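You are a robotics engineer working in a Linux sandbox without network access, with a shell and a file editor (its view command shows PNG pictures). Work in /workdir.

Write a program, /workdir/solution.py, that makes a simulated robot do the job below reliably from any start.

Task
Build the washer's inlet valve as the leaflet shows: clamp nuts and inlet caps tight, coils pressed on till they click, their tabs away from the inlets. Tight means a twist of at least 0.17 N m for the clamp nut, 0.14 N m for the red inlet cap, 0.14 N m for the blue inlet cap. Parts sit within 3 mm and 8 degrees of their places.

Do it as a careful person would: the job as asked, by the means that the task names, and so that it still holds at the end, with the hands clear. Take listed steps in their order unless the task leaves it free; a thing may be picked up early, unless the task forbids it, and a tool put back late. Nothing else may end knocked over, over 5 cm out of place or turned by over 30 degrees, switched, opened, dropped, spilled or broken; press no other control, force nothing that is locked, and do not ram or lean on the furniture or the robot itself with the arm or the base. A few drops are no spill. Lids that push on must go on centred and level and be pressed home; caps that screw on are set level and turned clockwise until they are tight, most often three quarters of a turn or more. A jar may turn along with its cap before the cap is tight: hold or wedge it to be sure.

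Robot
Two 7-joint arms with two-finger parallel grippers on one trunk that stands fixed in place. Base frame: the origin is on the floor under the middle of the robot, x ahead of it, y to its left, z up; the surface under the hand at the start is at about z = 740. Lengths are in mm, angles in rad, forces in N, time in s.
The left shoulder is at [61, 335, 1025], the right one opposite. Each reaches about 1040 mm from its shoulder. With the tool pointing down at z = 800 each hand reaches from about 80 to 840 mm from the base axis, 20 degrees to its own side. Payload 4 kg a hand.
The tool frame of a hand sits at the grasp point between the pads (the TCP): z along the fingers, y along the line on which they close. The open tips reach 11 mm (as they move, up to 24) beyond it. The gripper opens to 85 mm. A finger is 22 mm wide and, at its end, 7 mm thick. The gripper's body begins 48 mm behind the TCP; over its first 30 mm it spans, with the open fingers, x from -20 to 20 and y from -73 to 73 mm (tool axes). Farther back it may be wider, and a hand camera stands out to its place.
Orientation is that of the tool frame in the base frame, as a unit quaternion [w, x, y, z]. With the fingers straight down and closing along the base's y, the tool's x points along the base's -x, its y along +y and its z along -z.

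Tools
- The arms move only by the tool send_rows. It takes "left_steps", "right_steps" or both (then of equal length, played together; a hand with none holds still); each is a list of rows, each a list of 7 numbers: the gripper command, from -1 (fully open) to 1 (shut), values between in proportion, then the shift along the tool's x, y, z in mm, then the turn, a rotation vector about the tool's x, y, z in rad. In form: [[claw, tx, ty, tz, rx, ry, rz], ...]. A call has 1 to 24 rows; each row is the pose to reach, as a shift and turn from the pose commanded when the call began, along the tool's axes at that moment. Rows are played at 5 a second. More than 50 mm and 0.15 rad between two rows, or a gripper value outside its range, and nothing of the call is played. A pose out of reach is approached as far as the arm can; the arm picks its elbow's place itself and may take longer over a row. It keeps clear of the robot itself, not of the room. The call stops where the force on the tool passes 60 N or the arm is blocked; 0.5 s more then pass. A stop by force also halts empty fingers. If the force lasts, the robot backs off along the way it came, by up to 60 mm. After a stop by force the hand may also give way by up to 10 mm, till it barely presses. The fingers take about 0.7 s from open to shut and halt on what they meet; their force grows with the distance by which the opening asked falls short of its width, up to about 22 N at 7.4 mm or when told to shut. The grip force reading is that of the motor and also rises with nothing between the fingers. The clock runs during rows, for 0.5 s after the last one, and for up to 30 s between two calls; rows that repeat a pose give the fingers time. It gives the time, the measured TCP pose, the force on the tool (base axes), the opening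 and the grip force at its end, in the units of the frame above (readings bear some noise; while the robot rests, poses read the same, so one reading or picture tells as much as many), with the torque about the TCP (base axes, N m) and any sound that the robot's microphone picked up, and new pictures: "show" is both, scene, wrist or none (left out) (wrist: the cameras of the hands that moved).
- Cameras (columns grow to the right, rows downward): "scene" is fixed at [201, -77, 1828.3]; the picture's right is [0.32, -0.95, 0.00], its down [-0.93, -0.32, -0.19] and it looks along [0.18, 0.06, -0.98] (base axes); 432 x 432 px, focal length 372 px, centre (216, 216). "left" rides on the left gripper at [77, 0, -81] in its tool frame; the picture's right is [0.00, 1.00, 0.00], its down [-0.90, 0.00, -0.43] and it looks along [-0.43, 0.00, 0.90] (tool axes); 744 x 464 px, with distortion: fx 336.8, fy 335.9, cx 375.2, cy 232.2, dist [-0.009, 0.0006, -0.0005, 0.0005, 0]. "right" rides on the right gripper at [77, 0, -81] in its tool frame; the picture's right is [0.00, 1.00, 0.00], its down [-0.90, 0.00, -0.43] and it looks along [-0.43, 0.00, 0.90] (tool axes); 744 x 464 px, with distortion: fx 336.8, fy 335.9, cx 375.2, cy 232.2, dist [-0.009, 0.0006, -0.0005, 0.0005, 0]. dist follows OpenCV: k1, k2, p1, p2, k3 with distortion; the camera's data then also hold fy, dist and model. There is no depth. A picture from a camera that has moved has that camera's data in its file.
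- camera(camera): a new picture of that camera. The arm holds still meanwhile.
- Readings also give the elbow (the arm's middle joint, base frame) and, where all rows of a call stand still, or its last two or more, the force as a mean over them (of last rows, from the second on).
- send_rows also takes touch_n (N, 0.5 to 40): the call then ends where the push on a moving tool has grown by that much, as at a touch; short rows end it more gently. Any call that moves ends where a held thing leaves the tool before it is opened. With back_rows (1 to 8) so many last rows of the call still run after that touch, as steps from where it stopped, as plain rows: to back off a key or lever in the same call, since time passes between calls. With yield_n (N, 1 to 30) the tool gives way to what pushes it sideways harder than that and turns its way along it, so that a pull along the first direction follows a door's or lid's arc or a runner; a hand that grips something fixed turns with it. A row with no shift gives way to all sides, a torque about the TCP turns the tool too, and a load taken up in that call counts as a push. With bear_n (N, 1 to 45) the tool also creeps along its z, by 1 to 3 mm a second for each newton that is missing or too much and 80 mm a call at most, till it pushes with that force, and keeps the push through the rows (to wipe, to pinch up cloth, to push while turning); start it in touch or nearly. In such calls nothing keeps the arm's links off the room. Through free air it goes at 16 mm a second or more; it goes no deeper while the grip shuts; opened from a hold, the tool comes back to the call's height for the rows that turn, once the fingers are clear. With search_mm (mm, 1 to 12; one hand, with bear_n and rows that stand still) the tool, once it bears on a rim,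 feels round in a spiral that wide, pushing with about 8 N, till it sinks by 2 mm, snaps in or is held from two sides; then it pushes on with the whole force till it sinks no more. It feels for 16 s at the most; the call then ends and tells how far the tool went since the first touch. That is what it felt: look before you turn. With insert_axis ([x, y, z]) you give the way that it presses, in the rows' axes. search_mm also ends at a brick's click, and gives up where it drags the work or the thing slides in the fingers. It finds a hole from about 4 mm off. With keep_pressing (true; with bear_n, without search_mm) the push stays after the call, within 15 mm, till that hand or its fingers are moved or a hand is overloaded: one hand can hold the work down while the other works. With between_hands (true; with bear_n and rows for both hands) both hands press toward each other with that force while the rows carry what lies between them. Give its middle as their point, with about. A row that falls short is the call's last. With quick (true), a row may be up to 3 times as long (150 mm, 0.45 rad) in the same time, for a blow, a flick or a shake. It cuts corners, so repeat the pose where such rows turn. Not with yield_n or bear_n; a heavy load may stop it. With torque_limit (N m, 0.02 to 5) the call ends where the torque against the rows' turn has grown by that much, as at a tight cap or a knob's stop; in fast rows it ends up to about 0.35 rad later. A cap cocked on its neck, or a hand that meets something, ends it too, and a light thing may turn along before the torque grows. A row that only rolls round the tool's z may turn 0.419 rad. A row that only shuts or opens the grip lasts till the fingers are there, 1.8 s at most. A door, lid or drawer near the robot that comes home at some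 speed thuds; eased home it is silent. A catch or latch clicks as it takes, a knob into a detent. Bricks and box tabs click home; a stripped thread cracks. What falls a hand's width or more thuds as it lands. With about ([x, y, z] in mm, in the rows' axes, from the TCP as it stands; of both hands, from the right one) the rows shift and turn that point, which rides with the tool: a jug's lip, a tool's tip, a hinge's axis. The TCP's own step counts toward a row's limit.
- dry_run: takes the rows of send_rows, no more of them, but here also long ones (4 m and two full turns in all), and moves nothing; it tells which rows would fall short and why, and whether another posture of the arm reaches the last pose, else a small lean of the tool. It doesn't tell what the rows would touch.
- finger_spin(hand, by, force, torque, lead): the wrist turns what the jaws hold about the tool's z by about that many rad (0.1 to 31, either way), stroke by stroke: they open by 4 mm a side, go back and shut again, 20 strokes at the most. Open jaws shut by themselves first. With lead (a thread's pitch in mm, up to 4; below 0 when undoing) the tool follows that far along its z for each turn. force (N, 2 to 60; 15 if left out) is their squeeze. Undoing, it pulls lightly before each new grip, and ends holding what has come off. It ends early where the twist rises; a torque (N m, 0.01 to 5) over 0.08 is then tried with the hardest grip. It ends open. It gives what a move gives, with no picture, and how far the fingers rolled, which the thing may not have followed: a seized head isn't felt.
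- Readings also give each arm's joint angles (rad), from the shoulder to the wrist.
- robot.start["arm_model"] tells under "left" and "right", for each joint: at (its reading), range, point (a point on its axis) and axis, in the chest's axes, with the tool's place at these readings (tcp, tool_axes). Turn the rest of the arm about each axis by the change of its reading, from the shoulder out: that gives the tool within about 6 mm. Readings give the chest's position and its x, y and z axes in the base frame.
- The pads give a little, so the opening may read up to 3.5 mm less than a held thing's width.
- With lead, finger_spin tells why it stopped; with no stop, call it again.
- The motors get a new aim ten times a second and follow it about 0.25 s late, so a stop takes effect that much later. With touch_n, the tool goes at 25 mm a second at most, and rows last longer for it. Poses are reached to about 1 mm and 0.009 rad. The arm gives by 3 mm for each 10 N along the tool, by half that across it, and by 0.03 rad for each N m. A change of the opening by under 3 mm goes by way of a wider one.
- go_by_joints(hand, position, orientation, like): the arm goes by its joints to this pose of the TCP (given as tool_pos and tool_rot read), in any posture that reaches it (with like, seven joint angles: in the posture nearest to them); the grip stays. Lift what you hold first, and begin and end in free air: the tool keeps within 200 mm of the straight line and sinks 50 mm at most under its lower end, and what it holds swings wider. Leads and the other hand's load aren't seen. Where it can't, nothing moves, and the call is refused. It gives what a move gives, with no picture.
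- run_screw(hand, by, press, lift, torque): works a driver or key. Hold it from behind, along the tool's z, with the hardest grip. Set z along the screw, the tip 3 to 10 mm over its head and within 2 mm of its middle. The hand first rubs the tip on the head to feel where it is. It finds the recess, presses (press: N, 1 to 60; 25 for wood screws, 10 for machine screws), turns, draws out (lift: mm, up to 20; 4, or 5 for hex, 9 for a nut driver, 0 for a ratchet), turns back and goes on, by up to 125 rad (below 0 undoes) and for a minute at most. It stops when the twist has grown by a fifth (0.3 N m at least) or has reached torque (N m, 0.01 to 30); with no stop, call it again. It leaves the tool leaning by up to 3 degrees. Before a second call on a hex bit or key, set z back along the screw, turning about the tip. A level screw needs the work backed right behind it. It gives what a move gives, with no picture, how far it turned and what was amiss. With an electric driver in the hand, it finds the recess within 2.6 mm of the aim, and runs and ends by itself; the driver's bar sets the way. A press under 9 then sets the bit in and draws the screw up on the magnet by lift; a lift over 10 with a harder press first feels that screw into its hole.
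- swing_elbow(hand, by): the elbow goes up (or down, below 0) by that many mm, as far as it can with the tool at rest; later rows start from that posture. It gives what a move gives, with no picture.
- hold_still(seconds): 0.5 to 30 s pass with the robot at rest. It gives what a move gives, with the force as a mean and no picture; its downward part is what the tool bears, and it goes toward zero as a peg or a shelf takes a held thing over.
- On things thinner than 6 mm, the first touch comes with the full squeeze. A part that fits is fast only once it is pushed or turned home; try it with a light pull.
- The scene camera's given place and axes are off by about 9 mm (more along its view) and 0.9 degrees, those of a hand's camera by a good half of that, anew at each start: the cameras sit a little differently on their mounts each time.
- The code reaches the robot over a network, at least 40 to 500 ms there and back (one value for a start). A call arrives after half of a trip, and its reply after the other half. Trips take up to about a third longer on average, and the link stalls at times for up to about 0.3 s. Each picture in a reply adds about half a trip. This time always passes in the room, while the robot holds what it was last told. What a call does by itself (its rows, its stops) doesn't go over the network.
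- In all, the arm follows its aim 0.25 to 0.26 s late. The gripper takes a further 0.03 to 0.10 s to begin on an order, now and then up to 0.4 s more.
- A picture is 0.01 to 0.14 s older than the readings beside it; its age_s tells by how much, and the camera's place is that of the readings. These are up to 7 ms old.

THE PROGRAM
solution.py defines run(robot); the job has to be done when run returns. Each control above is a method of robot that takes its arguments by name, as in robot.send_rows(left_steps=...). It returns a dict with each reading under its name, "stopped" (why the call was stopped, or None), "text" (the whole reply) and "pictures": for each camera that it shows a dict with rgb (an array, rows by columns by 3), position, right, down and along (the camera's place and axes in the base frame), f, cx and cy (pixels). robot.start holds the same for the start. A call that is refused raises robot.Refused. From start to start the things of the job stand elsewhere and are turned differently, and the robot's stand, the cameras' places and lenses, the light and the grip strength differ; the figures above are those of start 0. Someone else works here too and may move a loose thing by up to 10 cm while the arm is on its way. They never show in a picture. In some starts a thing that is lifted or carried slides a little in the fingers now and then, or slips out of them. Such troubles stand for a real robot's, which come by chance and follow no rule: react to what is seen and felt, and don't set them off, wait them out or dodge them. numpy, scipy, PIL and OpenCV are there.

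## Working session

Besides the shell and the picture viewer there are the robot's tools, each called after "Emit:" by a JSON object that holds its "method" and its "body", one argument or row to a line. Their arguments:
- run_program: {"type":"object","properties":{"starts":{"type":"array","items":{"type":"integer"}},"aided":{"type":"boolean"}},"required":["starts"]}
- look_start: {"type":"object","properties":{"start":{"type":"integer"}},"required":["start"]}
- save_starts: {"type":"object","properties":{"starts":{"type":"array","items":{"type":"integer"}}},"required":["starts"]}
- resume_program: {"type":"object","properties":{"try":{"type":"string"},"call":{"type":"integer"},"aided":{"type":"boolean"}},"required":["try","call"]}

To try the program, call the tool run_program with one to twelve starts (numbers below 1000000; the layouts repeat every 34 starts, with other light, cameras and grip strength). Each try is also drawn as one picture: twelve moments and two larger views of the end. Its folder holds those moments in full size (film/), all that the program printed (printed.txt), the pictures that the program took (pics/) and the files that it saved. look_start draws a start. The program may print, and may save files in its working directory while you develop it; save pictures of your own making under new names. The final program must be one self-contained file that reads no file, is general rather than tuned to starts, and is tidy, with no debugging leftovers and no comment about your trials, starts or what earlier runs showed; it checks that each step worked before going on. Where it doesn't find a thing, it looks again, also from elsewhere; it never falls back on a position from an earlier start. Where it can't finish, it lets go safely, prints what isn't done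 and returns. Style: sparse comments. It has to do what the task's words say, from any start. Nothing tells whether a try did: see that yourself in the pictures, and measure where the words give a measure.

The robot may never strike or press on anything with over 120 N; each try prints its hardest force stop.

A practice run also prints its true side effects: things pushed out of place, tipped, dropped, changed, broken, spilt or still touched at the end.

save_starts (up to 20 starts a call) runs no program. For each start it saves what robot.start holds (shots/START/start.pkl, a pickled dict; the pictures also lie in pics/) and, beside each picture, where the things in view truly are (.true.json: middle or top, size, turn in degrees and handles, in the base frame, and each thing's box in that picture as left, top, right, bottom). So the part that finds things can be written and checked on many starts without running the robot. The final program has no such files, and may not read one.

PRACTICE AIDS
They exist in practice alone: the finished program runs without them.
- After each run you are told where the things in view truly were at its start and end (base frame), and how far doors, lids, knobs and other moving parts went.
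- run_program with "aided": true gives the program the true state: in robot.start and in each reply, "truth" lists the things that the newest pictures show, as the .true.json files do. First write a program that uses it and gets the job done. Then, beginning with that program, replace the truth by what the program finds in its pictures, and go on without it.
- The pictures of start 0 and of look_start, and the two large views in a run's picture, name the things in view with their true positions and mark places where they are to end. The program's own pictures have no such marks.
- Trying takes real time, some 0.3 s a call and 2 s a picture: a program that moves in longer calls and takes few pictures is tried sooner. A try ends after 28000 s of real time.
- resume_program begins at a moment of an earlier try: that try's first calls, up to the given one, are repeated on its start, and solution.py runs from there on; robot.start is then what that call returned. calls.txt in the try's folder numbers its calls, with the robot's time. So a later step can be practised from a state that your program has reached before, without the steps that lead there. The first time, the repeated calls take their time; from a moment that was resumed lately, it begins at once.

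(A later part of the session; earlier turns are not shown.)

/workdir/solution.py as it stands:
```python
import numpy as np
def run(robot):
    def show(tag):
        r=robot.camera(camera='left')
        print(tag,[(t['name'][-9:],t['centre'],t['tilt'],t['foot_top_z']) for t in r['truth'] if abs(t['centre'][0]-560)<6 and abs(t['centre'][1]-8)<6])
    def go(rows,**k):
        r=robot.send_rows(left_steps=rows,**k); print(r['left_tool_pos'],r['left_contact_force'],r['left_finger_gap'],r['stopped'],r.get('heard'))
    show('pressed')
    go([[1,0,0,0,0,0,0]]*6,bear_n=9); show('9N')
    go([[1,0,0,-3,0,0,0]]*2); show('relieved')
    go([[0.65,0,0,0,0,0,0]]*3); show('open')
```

View /workdir/tmp/a.png

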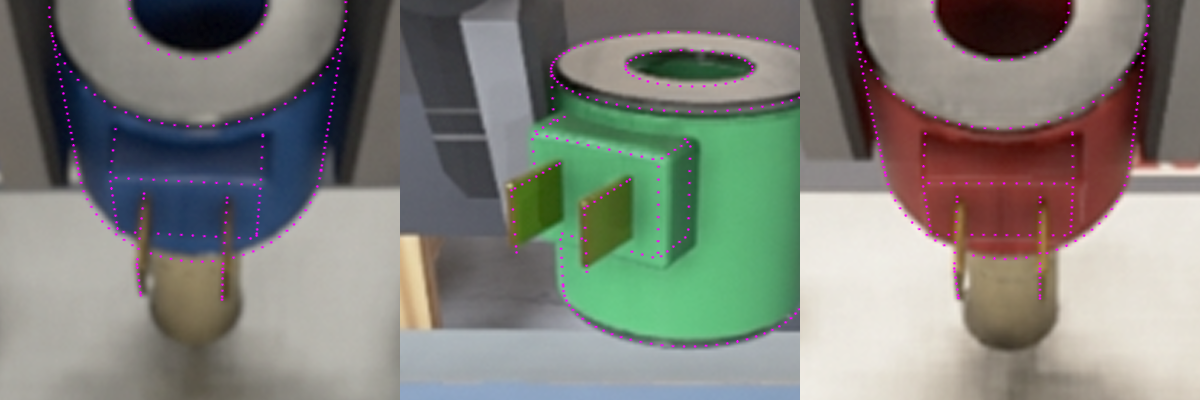

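```bash
cd /workdir/dev && ls -la && wc -l *.py && cat build.sh && cat job.py
```

```text
total 272
drwxr-xr-x 2 agent agent  4096 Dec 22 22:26 .
drwxr-xr-x 8 agent agent  4096 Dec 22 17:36 ..
-rw-r--r-- 1 agent agent  6593 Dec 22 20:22 arm.py
-rw-r--r-- 1 agent agent  1991 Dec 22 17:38 base0.py
-rw-r--r-- 1 agent agent  1534 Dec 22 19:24 bg.py
-rwxr-xr-x 1 agent agent   559 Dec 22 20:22 build.sh
-rw-r--r-- 1 agent agent  2043 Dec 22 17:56 cal.pkl
-rw-r--r-- 1 agent agent 10656 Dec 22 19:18 cal2.pkl
-rw-r--r-- 1 agent agent  4372 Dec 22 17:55 calib.py
-rw-r--r-- 1 agent agent 19352 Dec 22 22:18 clues.py
-rw-r--r-- 1 agent agent  2627 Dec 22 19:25 data.py
-rw-r--r-- 1 agent agent   691 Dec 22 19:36 dbg.py
-rw-r--r-- 1 agent agent   702 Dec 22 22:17 dd.py
-rwxr-xr-x 1 agent agent   167 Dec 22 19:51 ev.sh
-rw-r--r-- 1 agent agent  4284 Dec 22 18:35 exp1.py
-rw-r--r-- 1 agent agent  2763 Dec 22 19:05 exp2.py
-rw-r--r-- 1 agent agent  2555 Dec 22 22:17 fit2.py
-rw-r--r-- 1 agent agent  2198 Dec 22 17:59 fitdims.py
-rw-r--r-- 1 agent agent  5132 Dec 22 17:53 fitfix.py
-rw-r--r-- 1 agent agent  3857 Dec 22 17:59 fitparts.py
-rw-r--r-- 1 agent agent   923 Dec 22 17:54 fix.json
-rw-r--r-- 1 agent agent  7801 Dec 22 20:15 geom.py
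-rw-r--r-- 1 agent agent 19856 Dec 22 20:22 job.py
-rw-r--r-- 1 agent agent  2576 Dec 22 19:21 leaf.pkl
-rwxr-xr-x 1 agent agent   263 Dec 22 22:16 lg.sh
-rw-r--r-- 1 agent agent  2075 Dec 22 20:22 log.py
-rw-r--r-- 1 agent agent  6469 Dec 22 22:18 parts.py
-rw-r--r-- 1 agent agent 10696 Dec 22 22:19 plan.py
-rw-r--r-- 1 agent agent  4321 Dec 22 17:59 po.pkl
-rw-r--r-- 1 agent agent  5563 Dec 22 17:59 po2.pkl
-rw-r--r-- 1 agent agent  5345 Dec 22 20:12 room.py
-rw-r--r-- 1 agent agent  2391 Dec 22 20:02 shapes.py
-rw-r--r-- 1 agent agent  1807 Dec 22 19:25 stats.py
-rw-r--r-- 1 agent agent   606 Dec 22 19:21 t1.py
-rw-r--r-- 1 agent agent  1041 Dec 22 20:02 t2.py
-rw-r--r-- 1 agent agent  1713 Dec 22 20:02 t3.py
-rw-r--r-- 1 agent agent   752 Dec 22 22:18 tc.py
-rw-r--r-- 1 agent agent   877 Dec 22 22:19 tm.py
-rw-r--r-- 1 agent agent  1679 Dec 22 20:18 tp.py
-rw-r--r-- 1 agent agent   672 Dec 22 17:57 truevalves.npy
-rw-r--r-- 1 agent agent  1361 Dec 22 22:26 tv.py
-rw-r--r-- 1 agent agent   982 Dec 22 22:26 ty.py
-rw-r--r-- 1 agent agent   944 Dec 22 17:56 valves.npy
-rw-r--r-- 1 agent agent 10151 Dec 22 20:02 view.py
-rw-r--r-- 1 agent agent  3539 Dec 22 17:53 view0.py
   137 arm.py
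    40 base0.py
    28 bg.py
    71 calib.py
   343 clues.py
    49 data.py
    11 dbg.py
    13 dd.py
    66 exp1.py
    46 exp2.py
    31 fit2.py
    33 fitdims.py
    78 fitfix.py
    52 fitparts.py
   200 geom.py
   409 job.py
    26 log.py
   114 parts.py
   208 plan.py
   107 room.py
    45 shapes.py
    28 stats.py
    10 t1.py
    23 t2.py
    21 t3.py
     9 tc.py
    16 tm.py
    34 tp.py
    23 tv.py
    15 ty.py
   196 view.py
    63 view0.py
  2545 total
#!/bin/bash
# ./build.sh [final]
cd /workdir/dev; pat='#DEV'; [ "$1" = final ] && pat='#DEV\|#LOG'
for f in geom shapes view parts clues arm room plan log job; do grep -v "$pat" $f.py; echo; done | cat -s > /tmp/s.py
python3 - <<'P'
import re
s=open('/tmp/s.py').read()
s=re.sub(r'\n+(?=(def |class |@functools|# -----))',lambda m:'\n\n\n',s)
s=re.sub(r'(@functools[^\n]*)\n\n\n',r'\1\n',s)
s=re.sub(r'(# -----[^\n]*)\n\n\n',r'\1\n\n',s)
open('/workdir/solution.py','w').write(s.rstrip()+'\n')
P
cd /workdir; python3 -c "import solution" && wc -l solution.py
from plan import *  #DEV


# ---------------------------------------------------------------- the work place

MAT_HEIGHT = 752.0


class Bench:
    """The two arms, what they know of the table, and how they get about and look at it."""

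    def __init__(self, robot):
        self.robot, self.arms = robot, [Arm(robot, name) for name in ('left', 'right')]
        self.loose, self.fitted, self.surveys = [], [], 0
        self.leaflet, self.fixed = None, fixed_heights(None)

    def others(self, part=None):
        return [other for other in self.loose + self.fitted if other is not part]

    def room(self, without=None):
        heights = self.fixed.copy()
        for part in self.others(without):
            stamp(heights, part.kind.solids, part.pose, part.kind.radius + part.kind.middle[2] + 2)
        return Room(heights)

    def park(self, arm):
        goal = Pose(arm.frame.local([340, arm.side * 470, 1060]), facing(arm.side * 90))
        if np.linalg.norm(arm.pose.p - goal.p) > 25:
            route = self.room().route(arm, goal)
            if not route:
                arm.go(arm.pose.moved(Z * max(0, 200 - arm.pose.p[2])), 20)
            arm.play(route or arm.path(arm.pose, goal))
        arm.straighten()

    def travel(self, arm, goals, load=()):
        """Takes an arm to the first of some poses that it finds a way to, and gives that one."""
        self.park(self.arms[arm is self.arms[0]])
        room = self.room()
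        for goal in itertools.islice(goals, 12):
            route = room.route(arm, goal, load)
            if route:
                stop = arm.play(route)['stopped']
                if stop or np.linalg.norm(arm.pose.p - goal.p) > 20:
                    raise Setback(stop or 'the arm fell short')
                return goal
        raise Setback('the arm found no way there')

    def look_from(self, arm, goals):
        self.travel(arm, goals)
        return study(arm.look(), self.leaflet)

    def find_valve(self):
        """Finds the valve roughly and parks the arms. Gives each arm's last wide view."""
        views = [arm.look(self.robot.start['pictures'][arm.name]) for arm in self.arms]
        for x, y, pitch in ((440, 170, 5), (520, 230, 0), (400, 130, 12), (None,) * 3):
            frame, score = find_valve(views, MAT_HEIGHT)
            log('valve', frame.p, score)  #LOG
            if score > 0.25:
                break
            if x is None:
                raise Setback('the valve is not to be seen')
            for arm in self.arms:
                arm.go(Pose((x, arm.side * y, 1060), facing(0, pitch)))
            views = [arm.look() for arm in self.arms]
        for arm in self.arms:
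            arm.reframe(frame)
            arm.go(Pose(arm.frame.local([340, arm.side * 470, 1060]), facing(arm.side * 90)))
            arm.straighten()
        return views

    def calibrate(self, arm):
        """Looks at the valve from four sides, to learn where exactly it stands and how the camera sits."""
        views = []
        for distance in (215, 245, 200):
            poses = viewpoints(arm, self.room(), 25 * Z, [distance])
            for roll, pitch in ((50, -5), (130, 15), (220, -5), (300, 15)):
                self.travel(arm, sorted(poses, key=lambda pose: abs(arm.roll(pose) - roll) + abs(
                    np.degrees(np.arcsin(-pose.R[2, 0])) - pitch)))
                views.append(arm.look())
            change, mount, fit = calibrate([arm.situate(view) for view in views], arm.mount, True)
            log('calibrate', arm.name, change.p, CAMERA.local(mount.p), fit)  #LOG
            if fit > 0.45:
                arm.reframe(change)
                arm.mount = mount
                return
        raise Setback('the valve does not look as it should')

    def get_bearings(self):
        views = self.find_valve()
        for arm in self.arms:
            self.calibrate(arm)
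        for x in (-140, -60, -190, None):
            leaflet, score = find_leaflet([arm.situate(view) for arm, view in zip(self.arms, views)])
            log('leaflet', leaflet.p, heading(leaflet.R[:, 0]), score)  #LOG
            if score > 0.35 or x is None:
                break
            views = []
            for arm in self.arms:
                self.travel(arm, [Pose((x, arm.side * 110, z), facing(0, 8)) for z in (260, 200)])
                views.append(arm.look())
        self.leaflet, self.fixed = leaflet, fixed_heights(leaflet if score > 0.3 else None)

    def survey(self):
        """Looks over the whole table for the parts that are still loose."""
        views, shift = [], self.surveys * 47 % 105
        for arm in self.arms[::-1]:
            arm.opening, room, seen = 85, self.room(), []
            for k in range(12):
                x, y = (60, -150, -45)[(k + self.surveys) % 3] - shift / 3, arm.side * (40 * k - 25)
                poses = [Pose((x - back, y, 225 + rise), facing(arm.side * 90, pitch)) @ Pose(-CAMERA.p)
                         for back in (0, 40, -40, 90) for rise in (0, 50) for pitch in (-15, 0, 15)]
                try:
                    self.travel(arm, (pose for pose in poses if arm.reaches(pose) and room.headroom(pose, 85) > 14))
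                    seen.append(arm.look())
                except Setback:
                    continue
            views += [study(view, self.leaflet) for view in seen]
        self.surveys += 1
        wanted = {kind: sum(seat.kind is kind for seat in SEATS[len(self.fitted):]) for kind in KINDS}
        self.loose = [settled(part) for part in locate(views, wanted, self.fitted)]
        log('survey', len(views), len(self.loose), 'of', sum(wanted.values()), 'MB', resource.getrusage(0).ru_maxrss // 1000)  #LOG
        dump('survey', views, loose=self.loose, fitted=self.fitted, leaflet=self.leaflet)  #LOG

    def nearest_arm(self, spot):
        return min(self.arms, key=lambda arm: np.linalg.norm(spot - arm.shoulder))

    def side_view(self, arm, spot, eyes, distances=(175, 205)):
        """A close view of a spot from a side that none of the given eyes has."""
        def cost(pose):
            eye = pose(CAMERA.p) - spot
            apart = min([angle(eye, other - spot) for other in eyes] + [50])
            return (abs(angle(eye, Z) - 40) / 10 - apart / 5 + np.linalg.norm(eye) / 30 + arm.effort(pose)
                    + abs(arm.roll(pose) - arm.roll(arm.pose)) / 90)
        return self.look_from(arm, sorted(viewpoints(arm, self.room(), spot, distances), key=cost))

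    def measure(self, part, views):
        """Replaces a loose part by what close views show of it; None if the last of them shows it gone."""
        kind, views = part.kind, [covered(view, self.others(part)) for view in views]
        size = (150, 208) if kind is PLATE else ()
        site, last = Site(views, part.centre, *size), Site(views[-1:], part.centre, *size)
        if not last.views:
            return None
        if kind is PLATE:
            found = site.judge(kind, centred(kind, *site.polish(kind, part.centre, part.pose.R, (1, 1, 1, 0.4, 2, 0.4))[1:]))
        else:
            found = site.search(kind)
        still = last.judge(kind, found.pose, ()).fit
        log('measure', tell(found), 'last', still, 'shift', found.centre - part.centre, true(self.arms[0], kind, found.pose))  #LOG
        dump('measure', views, part=part, found=found, others=self.others(part), leaflet=self.leaflet)  #LOG
        if min(found.fit, 1.5 * still) < (0.1 if kind is PLUNGER else 0.2):
            return None
        self.loose[self.loose.index(part)] = settled(found)
        return found

    def seek(self, kind, spot):
        """Looks around a spot for a part that has gone astray."""
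        arm, views = self.nearest_arm(spot), []
        arm.opening = 85
        for _ in range(3):
            views.append(self.side_view(arm, spot, [view.pose.p for view in views], (250, 290)))
        found = [settled(part) for part in locate(views, {kind: 1}, self.others())]
        log('seek', *map(tell, found))  #LOG
        dump('seek', views, kind=kind, others=self.others(), leaflet=self.leaflet)  #LOG
        self.loose += found


# ---------------------------------------------------------------- the job

def squared(kind, held):
    """A part's pose in the hand as the closed pads force it."""
    a = held.R[:, 0] if kind is PLATE else held.axis
    b = np.sign(a[1]) * Y if kind is PLATE else unit(a * [1, 0, 1])
    return centred(kind, held(kind.middle) * [1, 0, 1], turn(np.cross(a, b)) @ held.R)


class Job(Bench):
    def __init__(self, robot):
        super().__init__(robot)
        self.holding, self.astray = None, None

    def hover(self, move):
        room = self.room()
        poses = [move.tool.moved(height * way_up(move.tool)) for height in range(55, 140, 8)]
        return next((pose for pose in poses if room.headroom(pose, move.opening) > 14), poses[-1])

    def approach(self, part, seat):
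        """Looks at a part from several sides, ending over it. Gives the move that takes it."""
        views, arm = [], None
        for _ in range(5):
            move = best_move(self.arms, self.room(part), part, seat)
            if not move and views:
                return None
            hover = move and self.hover(move)
            if move and move.arm is arm and np.linalg.norm(hover.p - arm.pose.p) < 15 and np.linalg.norm(
                    turn_between(hover.R, arm.pose.R)) < 0.3:
                return move
            arm = move.arm if move else self.nearest_arm(part.centre)
            arm.opening = 85
            sure = move and angle(part.pose.axis, Z) < 1 and (part.lead > 25 or part.kind in (PLATE, PLUNGER))
            while len(views) < (1 if sure else 2):
                eyes = [view.pose.p for view in views] + ([hover(CAMERA.p)] if move else [])
                views.append(self.side_view(arm, part.centre, eyes, (250, 280) if part.kind is PLATE else (175, 205)))
            if move:
                arm.opening = move.opening
                views.append(self.look_from(arm, [hover]))
            found = self.measure(part, views)
            if not found:
                self.lose(part, 'is no longer where it was seen')
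            part = found
        raise Setback(f'no steady view of the {part.kind.name}')

    def lose(self, part, why):
        self.loose, self.holding, self.astray = [other for other in self.loose if other is not part], None, part
        raise Setback(f'the {part.kind.name} {why}')

    def grasp(self, move):
        arm, part, up = move.arm, move.part, way_up(move.tool)
        arm.opening = move.opening
        arm.go(self.hover(move), 10)
        for height, step in ((28, 5), (0, 3)):
            if arm.go(move.tool.moved(height * up), step, touch_n=4)['stopped']:
                if np.linalg.norm(arm.pose.p - move.tool.p) > 1.5:
                    self.lose(part, 'is not clear for the fingers')
                arm.go(arm.pose.moved(up))
        arm.grip(0)
        log('grasp', arm.name, 'gap', arm.gap, 'of', move.width, 'err', arm.pose.p - move.tool.p, 'lean %.0f' % angle(arm.pose.axis, -Z), 'F', arm.force, 'rest', move.rest)  #LOG
        if abs(arm.gap - move.width) > 3.5:
            arm.grip(move.opening)
            self.lose(part, 'was not caught as meant')
        move.held = squared(part.kind, arm.pose.inverse() @ part.pose)
        self.loose.remove(part)
        self.holding = move
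        arm.go(arm.pose.moved(24 * up), 6)
        self.check_hold(move)

    def check_hold(self, move):
        if move.arm.gap < move.width - 3.5:
            self.lose(Part(move.part.kind, move.arm.pose @ move.held), 'slipped out of the fingers')

    def carry(self, move, goals):
        """Takes the held part to one of some poses, and looks there how it sits in the fingers."""
        arm, kind = move.arm, move.part.kind
        goal = self.travel(arm, goals, [move.held(kind.skin[::3])])
        self.check_hold(move)
        view = arm.look()
        pivot = view.tool @ Pose(move.held(kind.middle))
        pose, share = refine(kind, view.tool @ move.held, [view], (6, 4, 2), pivot=pivot, firmness=(1, 1e6, 3, 1e6, 0.3, 1e6))
        held = view.tool.inverse() @ pose
        log('held', kind.name, 'share', share, 'shift', held(kind.middle) - move.held(kind.middle), np.degrees(turn_between(move.held.R, held.R)), 'gap', arm.gap, true(arm, kind, pose))  #LOG
        dump('held', [view], kind=kind, held=move.held, frame=arm.frame, fitted=self.fitted)  #LOG
        if share > 0.3:
            move.held = held
        return goal

    def lower(self, move, tool, entry):
        """Lowers the held part toward a pose of the tool till it touches. Gives the height that is left."""
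        arm = move.arm
        arm.settle(Pose((*tool.p[:2], arm.pose.p[2]), tool.R))
        if not arm.go(tool.moved((entry + 4) * Z), 4, touch_n=3)['stopped']:
            arm.settle(tool.moved((entry + 4) * Z))
            arm.go(tool.moved(-4 * Z), 1.5, touch_n=3)
        self.check_hold(move)
        return arm.pose.p[2] - tool.p[2]

    def press(self, move, tool, force, **options):
        reply = move.arm.play([move.arm.pose] * 6, bear_n=force, **options)
        log('press', force, options, move.arm.pose.p - tool.p, 'F', move.arm.force, reply.get('heard'))  #LOG
        return move.arm.pose.p[2] - tool.p[2], reply

    def let_go(self, arm, opening):
        if arm.force[2] > 2:
            arm.go(arm.pose.moved(0.3 * (arm.force[2] - 1) * Z))
        if opening > arm.gap + 2:
            arm.grip(opening)
        self.holding = None
        arm.go(arm.pose.moved(60 * way_up(arm.pose)), 6)

    def set_down(self, move, seat):
        """Puts the held part on a free spot of the mat."""
        arm, kind = move.arm, move.part.kind
        move.rest = move.rest or 0
        over = self.carry(move, (tool.moved(62 * Z) for tool in good_rests(self.arms, self.room(), move, seat)))
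        tool = resting(kind, move.held, move.rest)
        tool = Pose(over(move.held(kind.middle)) * [1, 1, 0], spin(heading(over.R[:, 1]) - 90)) @ tool
        left = self.lower(move, tool, 4)
        log('set down', kind.name, 'left', left, (arm.pose @ move.held).p)  #LOG
        if left > 6:
            raise Setback('something is in the way on the mat')
        self.loose.append(settled(Part(kind, arm.pose @ move.held)))
        self.let_go(arm, breadth(kind, move.held) + 9)
        return self.loose[-1]

    def insert(self, move, seat):
        """Brings the held part home on its seat."""
        arm, kind, room = move.arm, seat.kind, self.room()
        aim = seat.pose.moved(THREADS[kind][1] * Z) if kind in THREADS else seat.pose
        entry = max(0, -room.above(aim(kind.skin), 4))
        rise = max(entry + 14, 14 - room.above(aim(kind.skin), 16))
        goals = [tool.moved(aim.p - seat.pose.p + rise * Z) for _, tool in seat_tools(arm, room, seat, move.held, move.width)]
        for _ in range(3):
            goals = [self.carry(move, goals)]
            yaw = heading((arm.pose @ move.held).R[:, 0])
            yaw = yaw if kind.turned else 180 * round(yaw / 180) if kind is PLATE else 0
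            tool = aim @ Pose(R=spin(yaw)) @ move.held.inverse()
            left = self.lower(move, tool, entry)
            log('touch', kind.name, arm.pose.p - tool.p, 'entry', entry, 'F', arm.force)  #LOG
            left, reply = self.press(move, tool, 5)
            snapped = 'snap' in str(reply.get('heard'))
            if left > 1.5 and not (kind in COILS and left < 8):
                left, reply = self.press(move, tool, 6, search_mm=2.5)
                snapped |= 'snap' in str(reply.get('heard'))
            for force in (9, 14, 22) if kind in COILS and left < 8 else ():
                if not snapped:
                    left, reply = self.press(move, tool, force)
                    snapped = 'snap' in str(reply.get('heard'))
            self.check_hold(move)
            if left < 2.6:
                return tool
            arm.go(arm.pose.moved((rise - left) * Z), 3)
        raise Setback(f'the {kind.name} does not go home')

    def screw(self, move):
        """Turns the held nut or cap till it is tight."""
        arm, (lead, height, torque) = move.arm, THREADS[move.part.kind]
        start = arm.pose.p[2]
        for _ in range(8):
            reply = arm.note(self.robot.finger_spin(hand=arm.name, by=25, force=15, torque=torque, lead=lead))
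            arm.opening, self.holding = arm.gap, None
            log('spin', arm.pose.p[2] - start, reply.get('fingers rolled'), reply.get('strokes'), arm.gap, arm.force)  #LOG
            if reply['stopped']:
                break

    def verify(self, arm, seat):
        """Looks whether the part sits at its place."""
        kind, view = seat.kind, arm.look()
        screens = [(VALVE, Pose())] + [(part.kind.solids, part.pose) for part in self.fitted]
        pose, share = refine(kind, seat.pose, [view], (5, 3, 2), screens, firmness=(1, 1, 1e3, 30, 30, 1e6 if kind.turned else 0.1))
        log('verify', kind.name, 'share', share, pose.p - seat.pose.p, np.degrees(turn_between(seat.pose.R, pose.R)), true(arm, kind, seat.pose))  #LOG
        dump('verify', [view], seat=seat, frame=arm.frame, fitted=self.fitted)  #LOG

    def choose(self, seat):
        """The loose part that is to go on a seat."""
        if self.astray:
            part, self.astray = self.astray, None
            self.seek(part.kind, part.centre * [1, 1, 0])
        if not any(part.kind is seat.kind for part in self.loose):
            self.survey()
        parts = [part for part in self.loose if part.kind is seat.kind]
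        if not parts:
            raise Setback(f'no {seat.kind.name} is to be seen')
        return min(parts, key=lambda part: np.linalg.norm(part.centre - seat.centre) - 1000 * min(part.fit, 0.2))

    def fit(self, seat):
        part = self.choose(seat)
        for _ in range(5):
            move = self.approach(part, seat)
            if not move:
                raise Setback(f'no hold on the {seat.kind.name}')
            self.grasp(move)
            if move.rest is None:
                break
            part = self.set_down(move, seat)
        else:
            raise Setback(f'the {seat.kind.name} does not stay on its foot')
        self.insert(move, seat)
        if seat.kind in THREADS:
            self.screw(move)
        self.let_go(move.arm, move.width + 7)
        self.verify(move.arm, seat)
        self.fitted.append(seat)

    def recover(self):
        """Frees the hands after a setback."""
        move = self.holding
        if move and move.arm.gap < move.width - 3.5:
            self.holding, self.astray = None, Part(move.part.kind, move.arm.pose @ move.held)
        for arm in self.arms:
            if arm.pose.p[2] < 130:
                arm.go(arm.pose.moved(way_up(arm.pose) * min(60, 130 - arm.pose.p[2])), 8)
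        if self.holding:
            self.set_down(move, None)

    def build(self):
        self.get_bearings()
        self.survey()
        for seat in SEATS:
            log('== seat', len(self.fitted), seat.kind.name)  #LOG
            for attempt in range(7):
                try:
                    if attempt:
                        self.recover()
                    self.fit(seat)
                    break
                except (Setback, self.robot.Refused) as trouble:
                    log('SETBACK', trouble)  #LOG
                    print(f'{seat.kind.name}: {trouble}')
            else:
                return


def run(robot):
    robot = Spy(robot)  #LOG
    job = Job(robot)
    job.build()
    for arm in job.arms:
        job.park(arm)
    left = [seat.kind.name for seat in SEATS[len(job.fitted):]]
    print('Not fitted: ' + ', '.join(left) if left else 'The valve is built.')
    log('end', time.process_time(), 'MB', resource.getrusage(0).ru_maxrss // 1000)  #LOG
```

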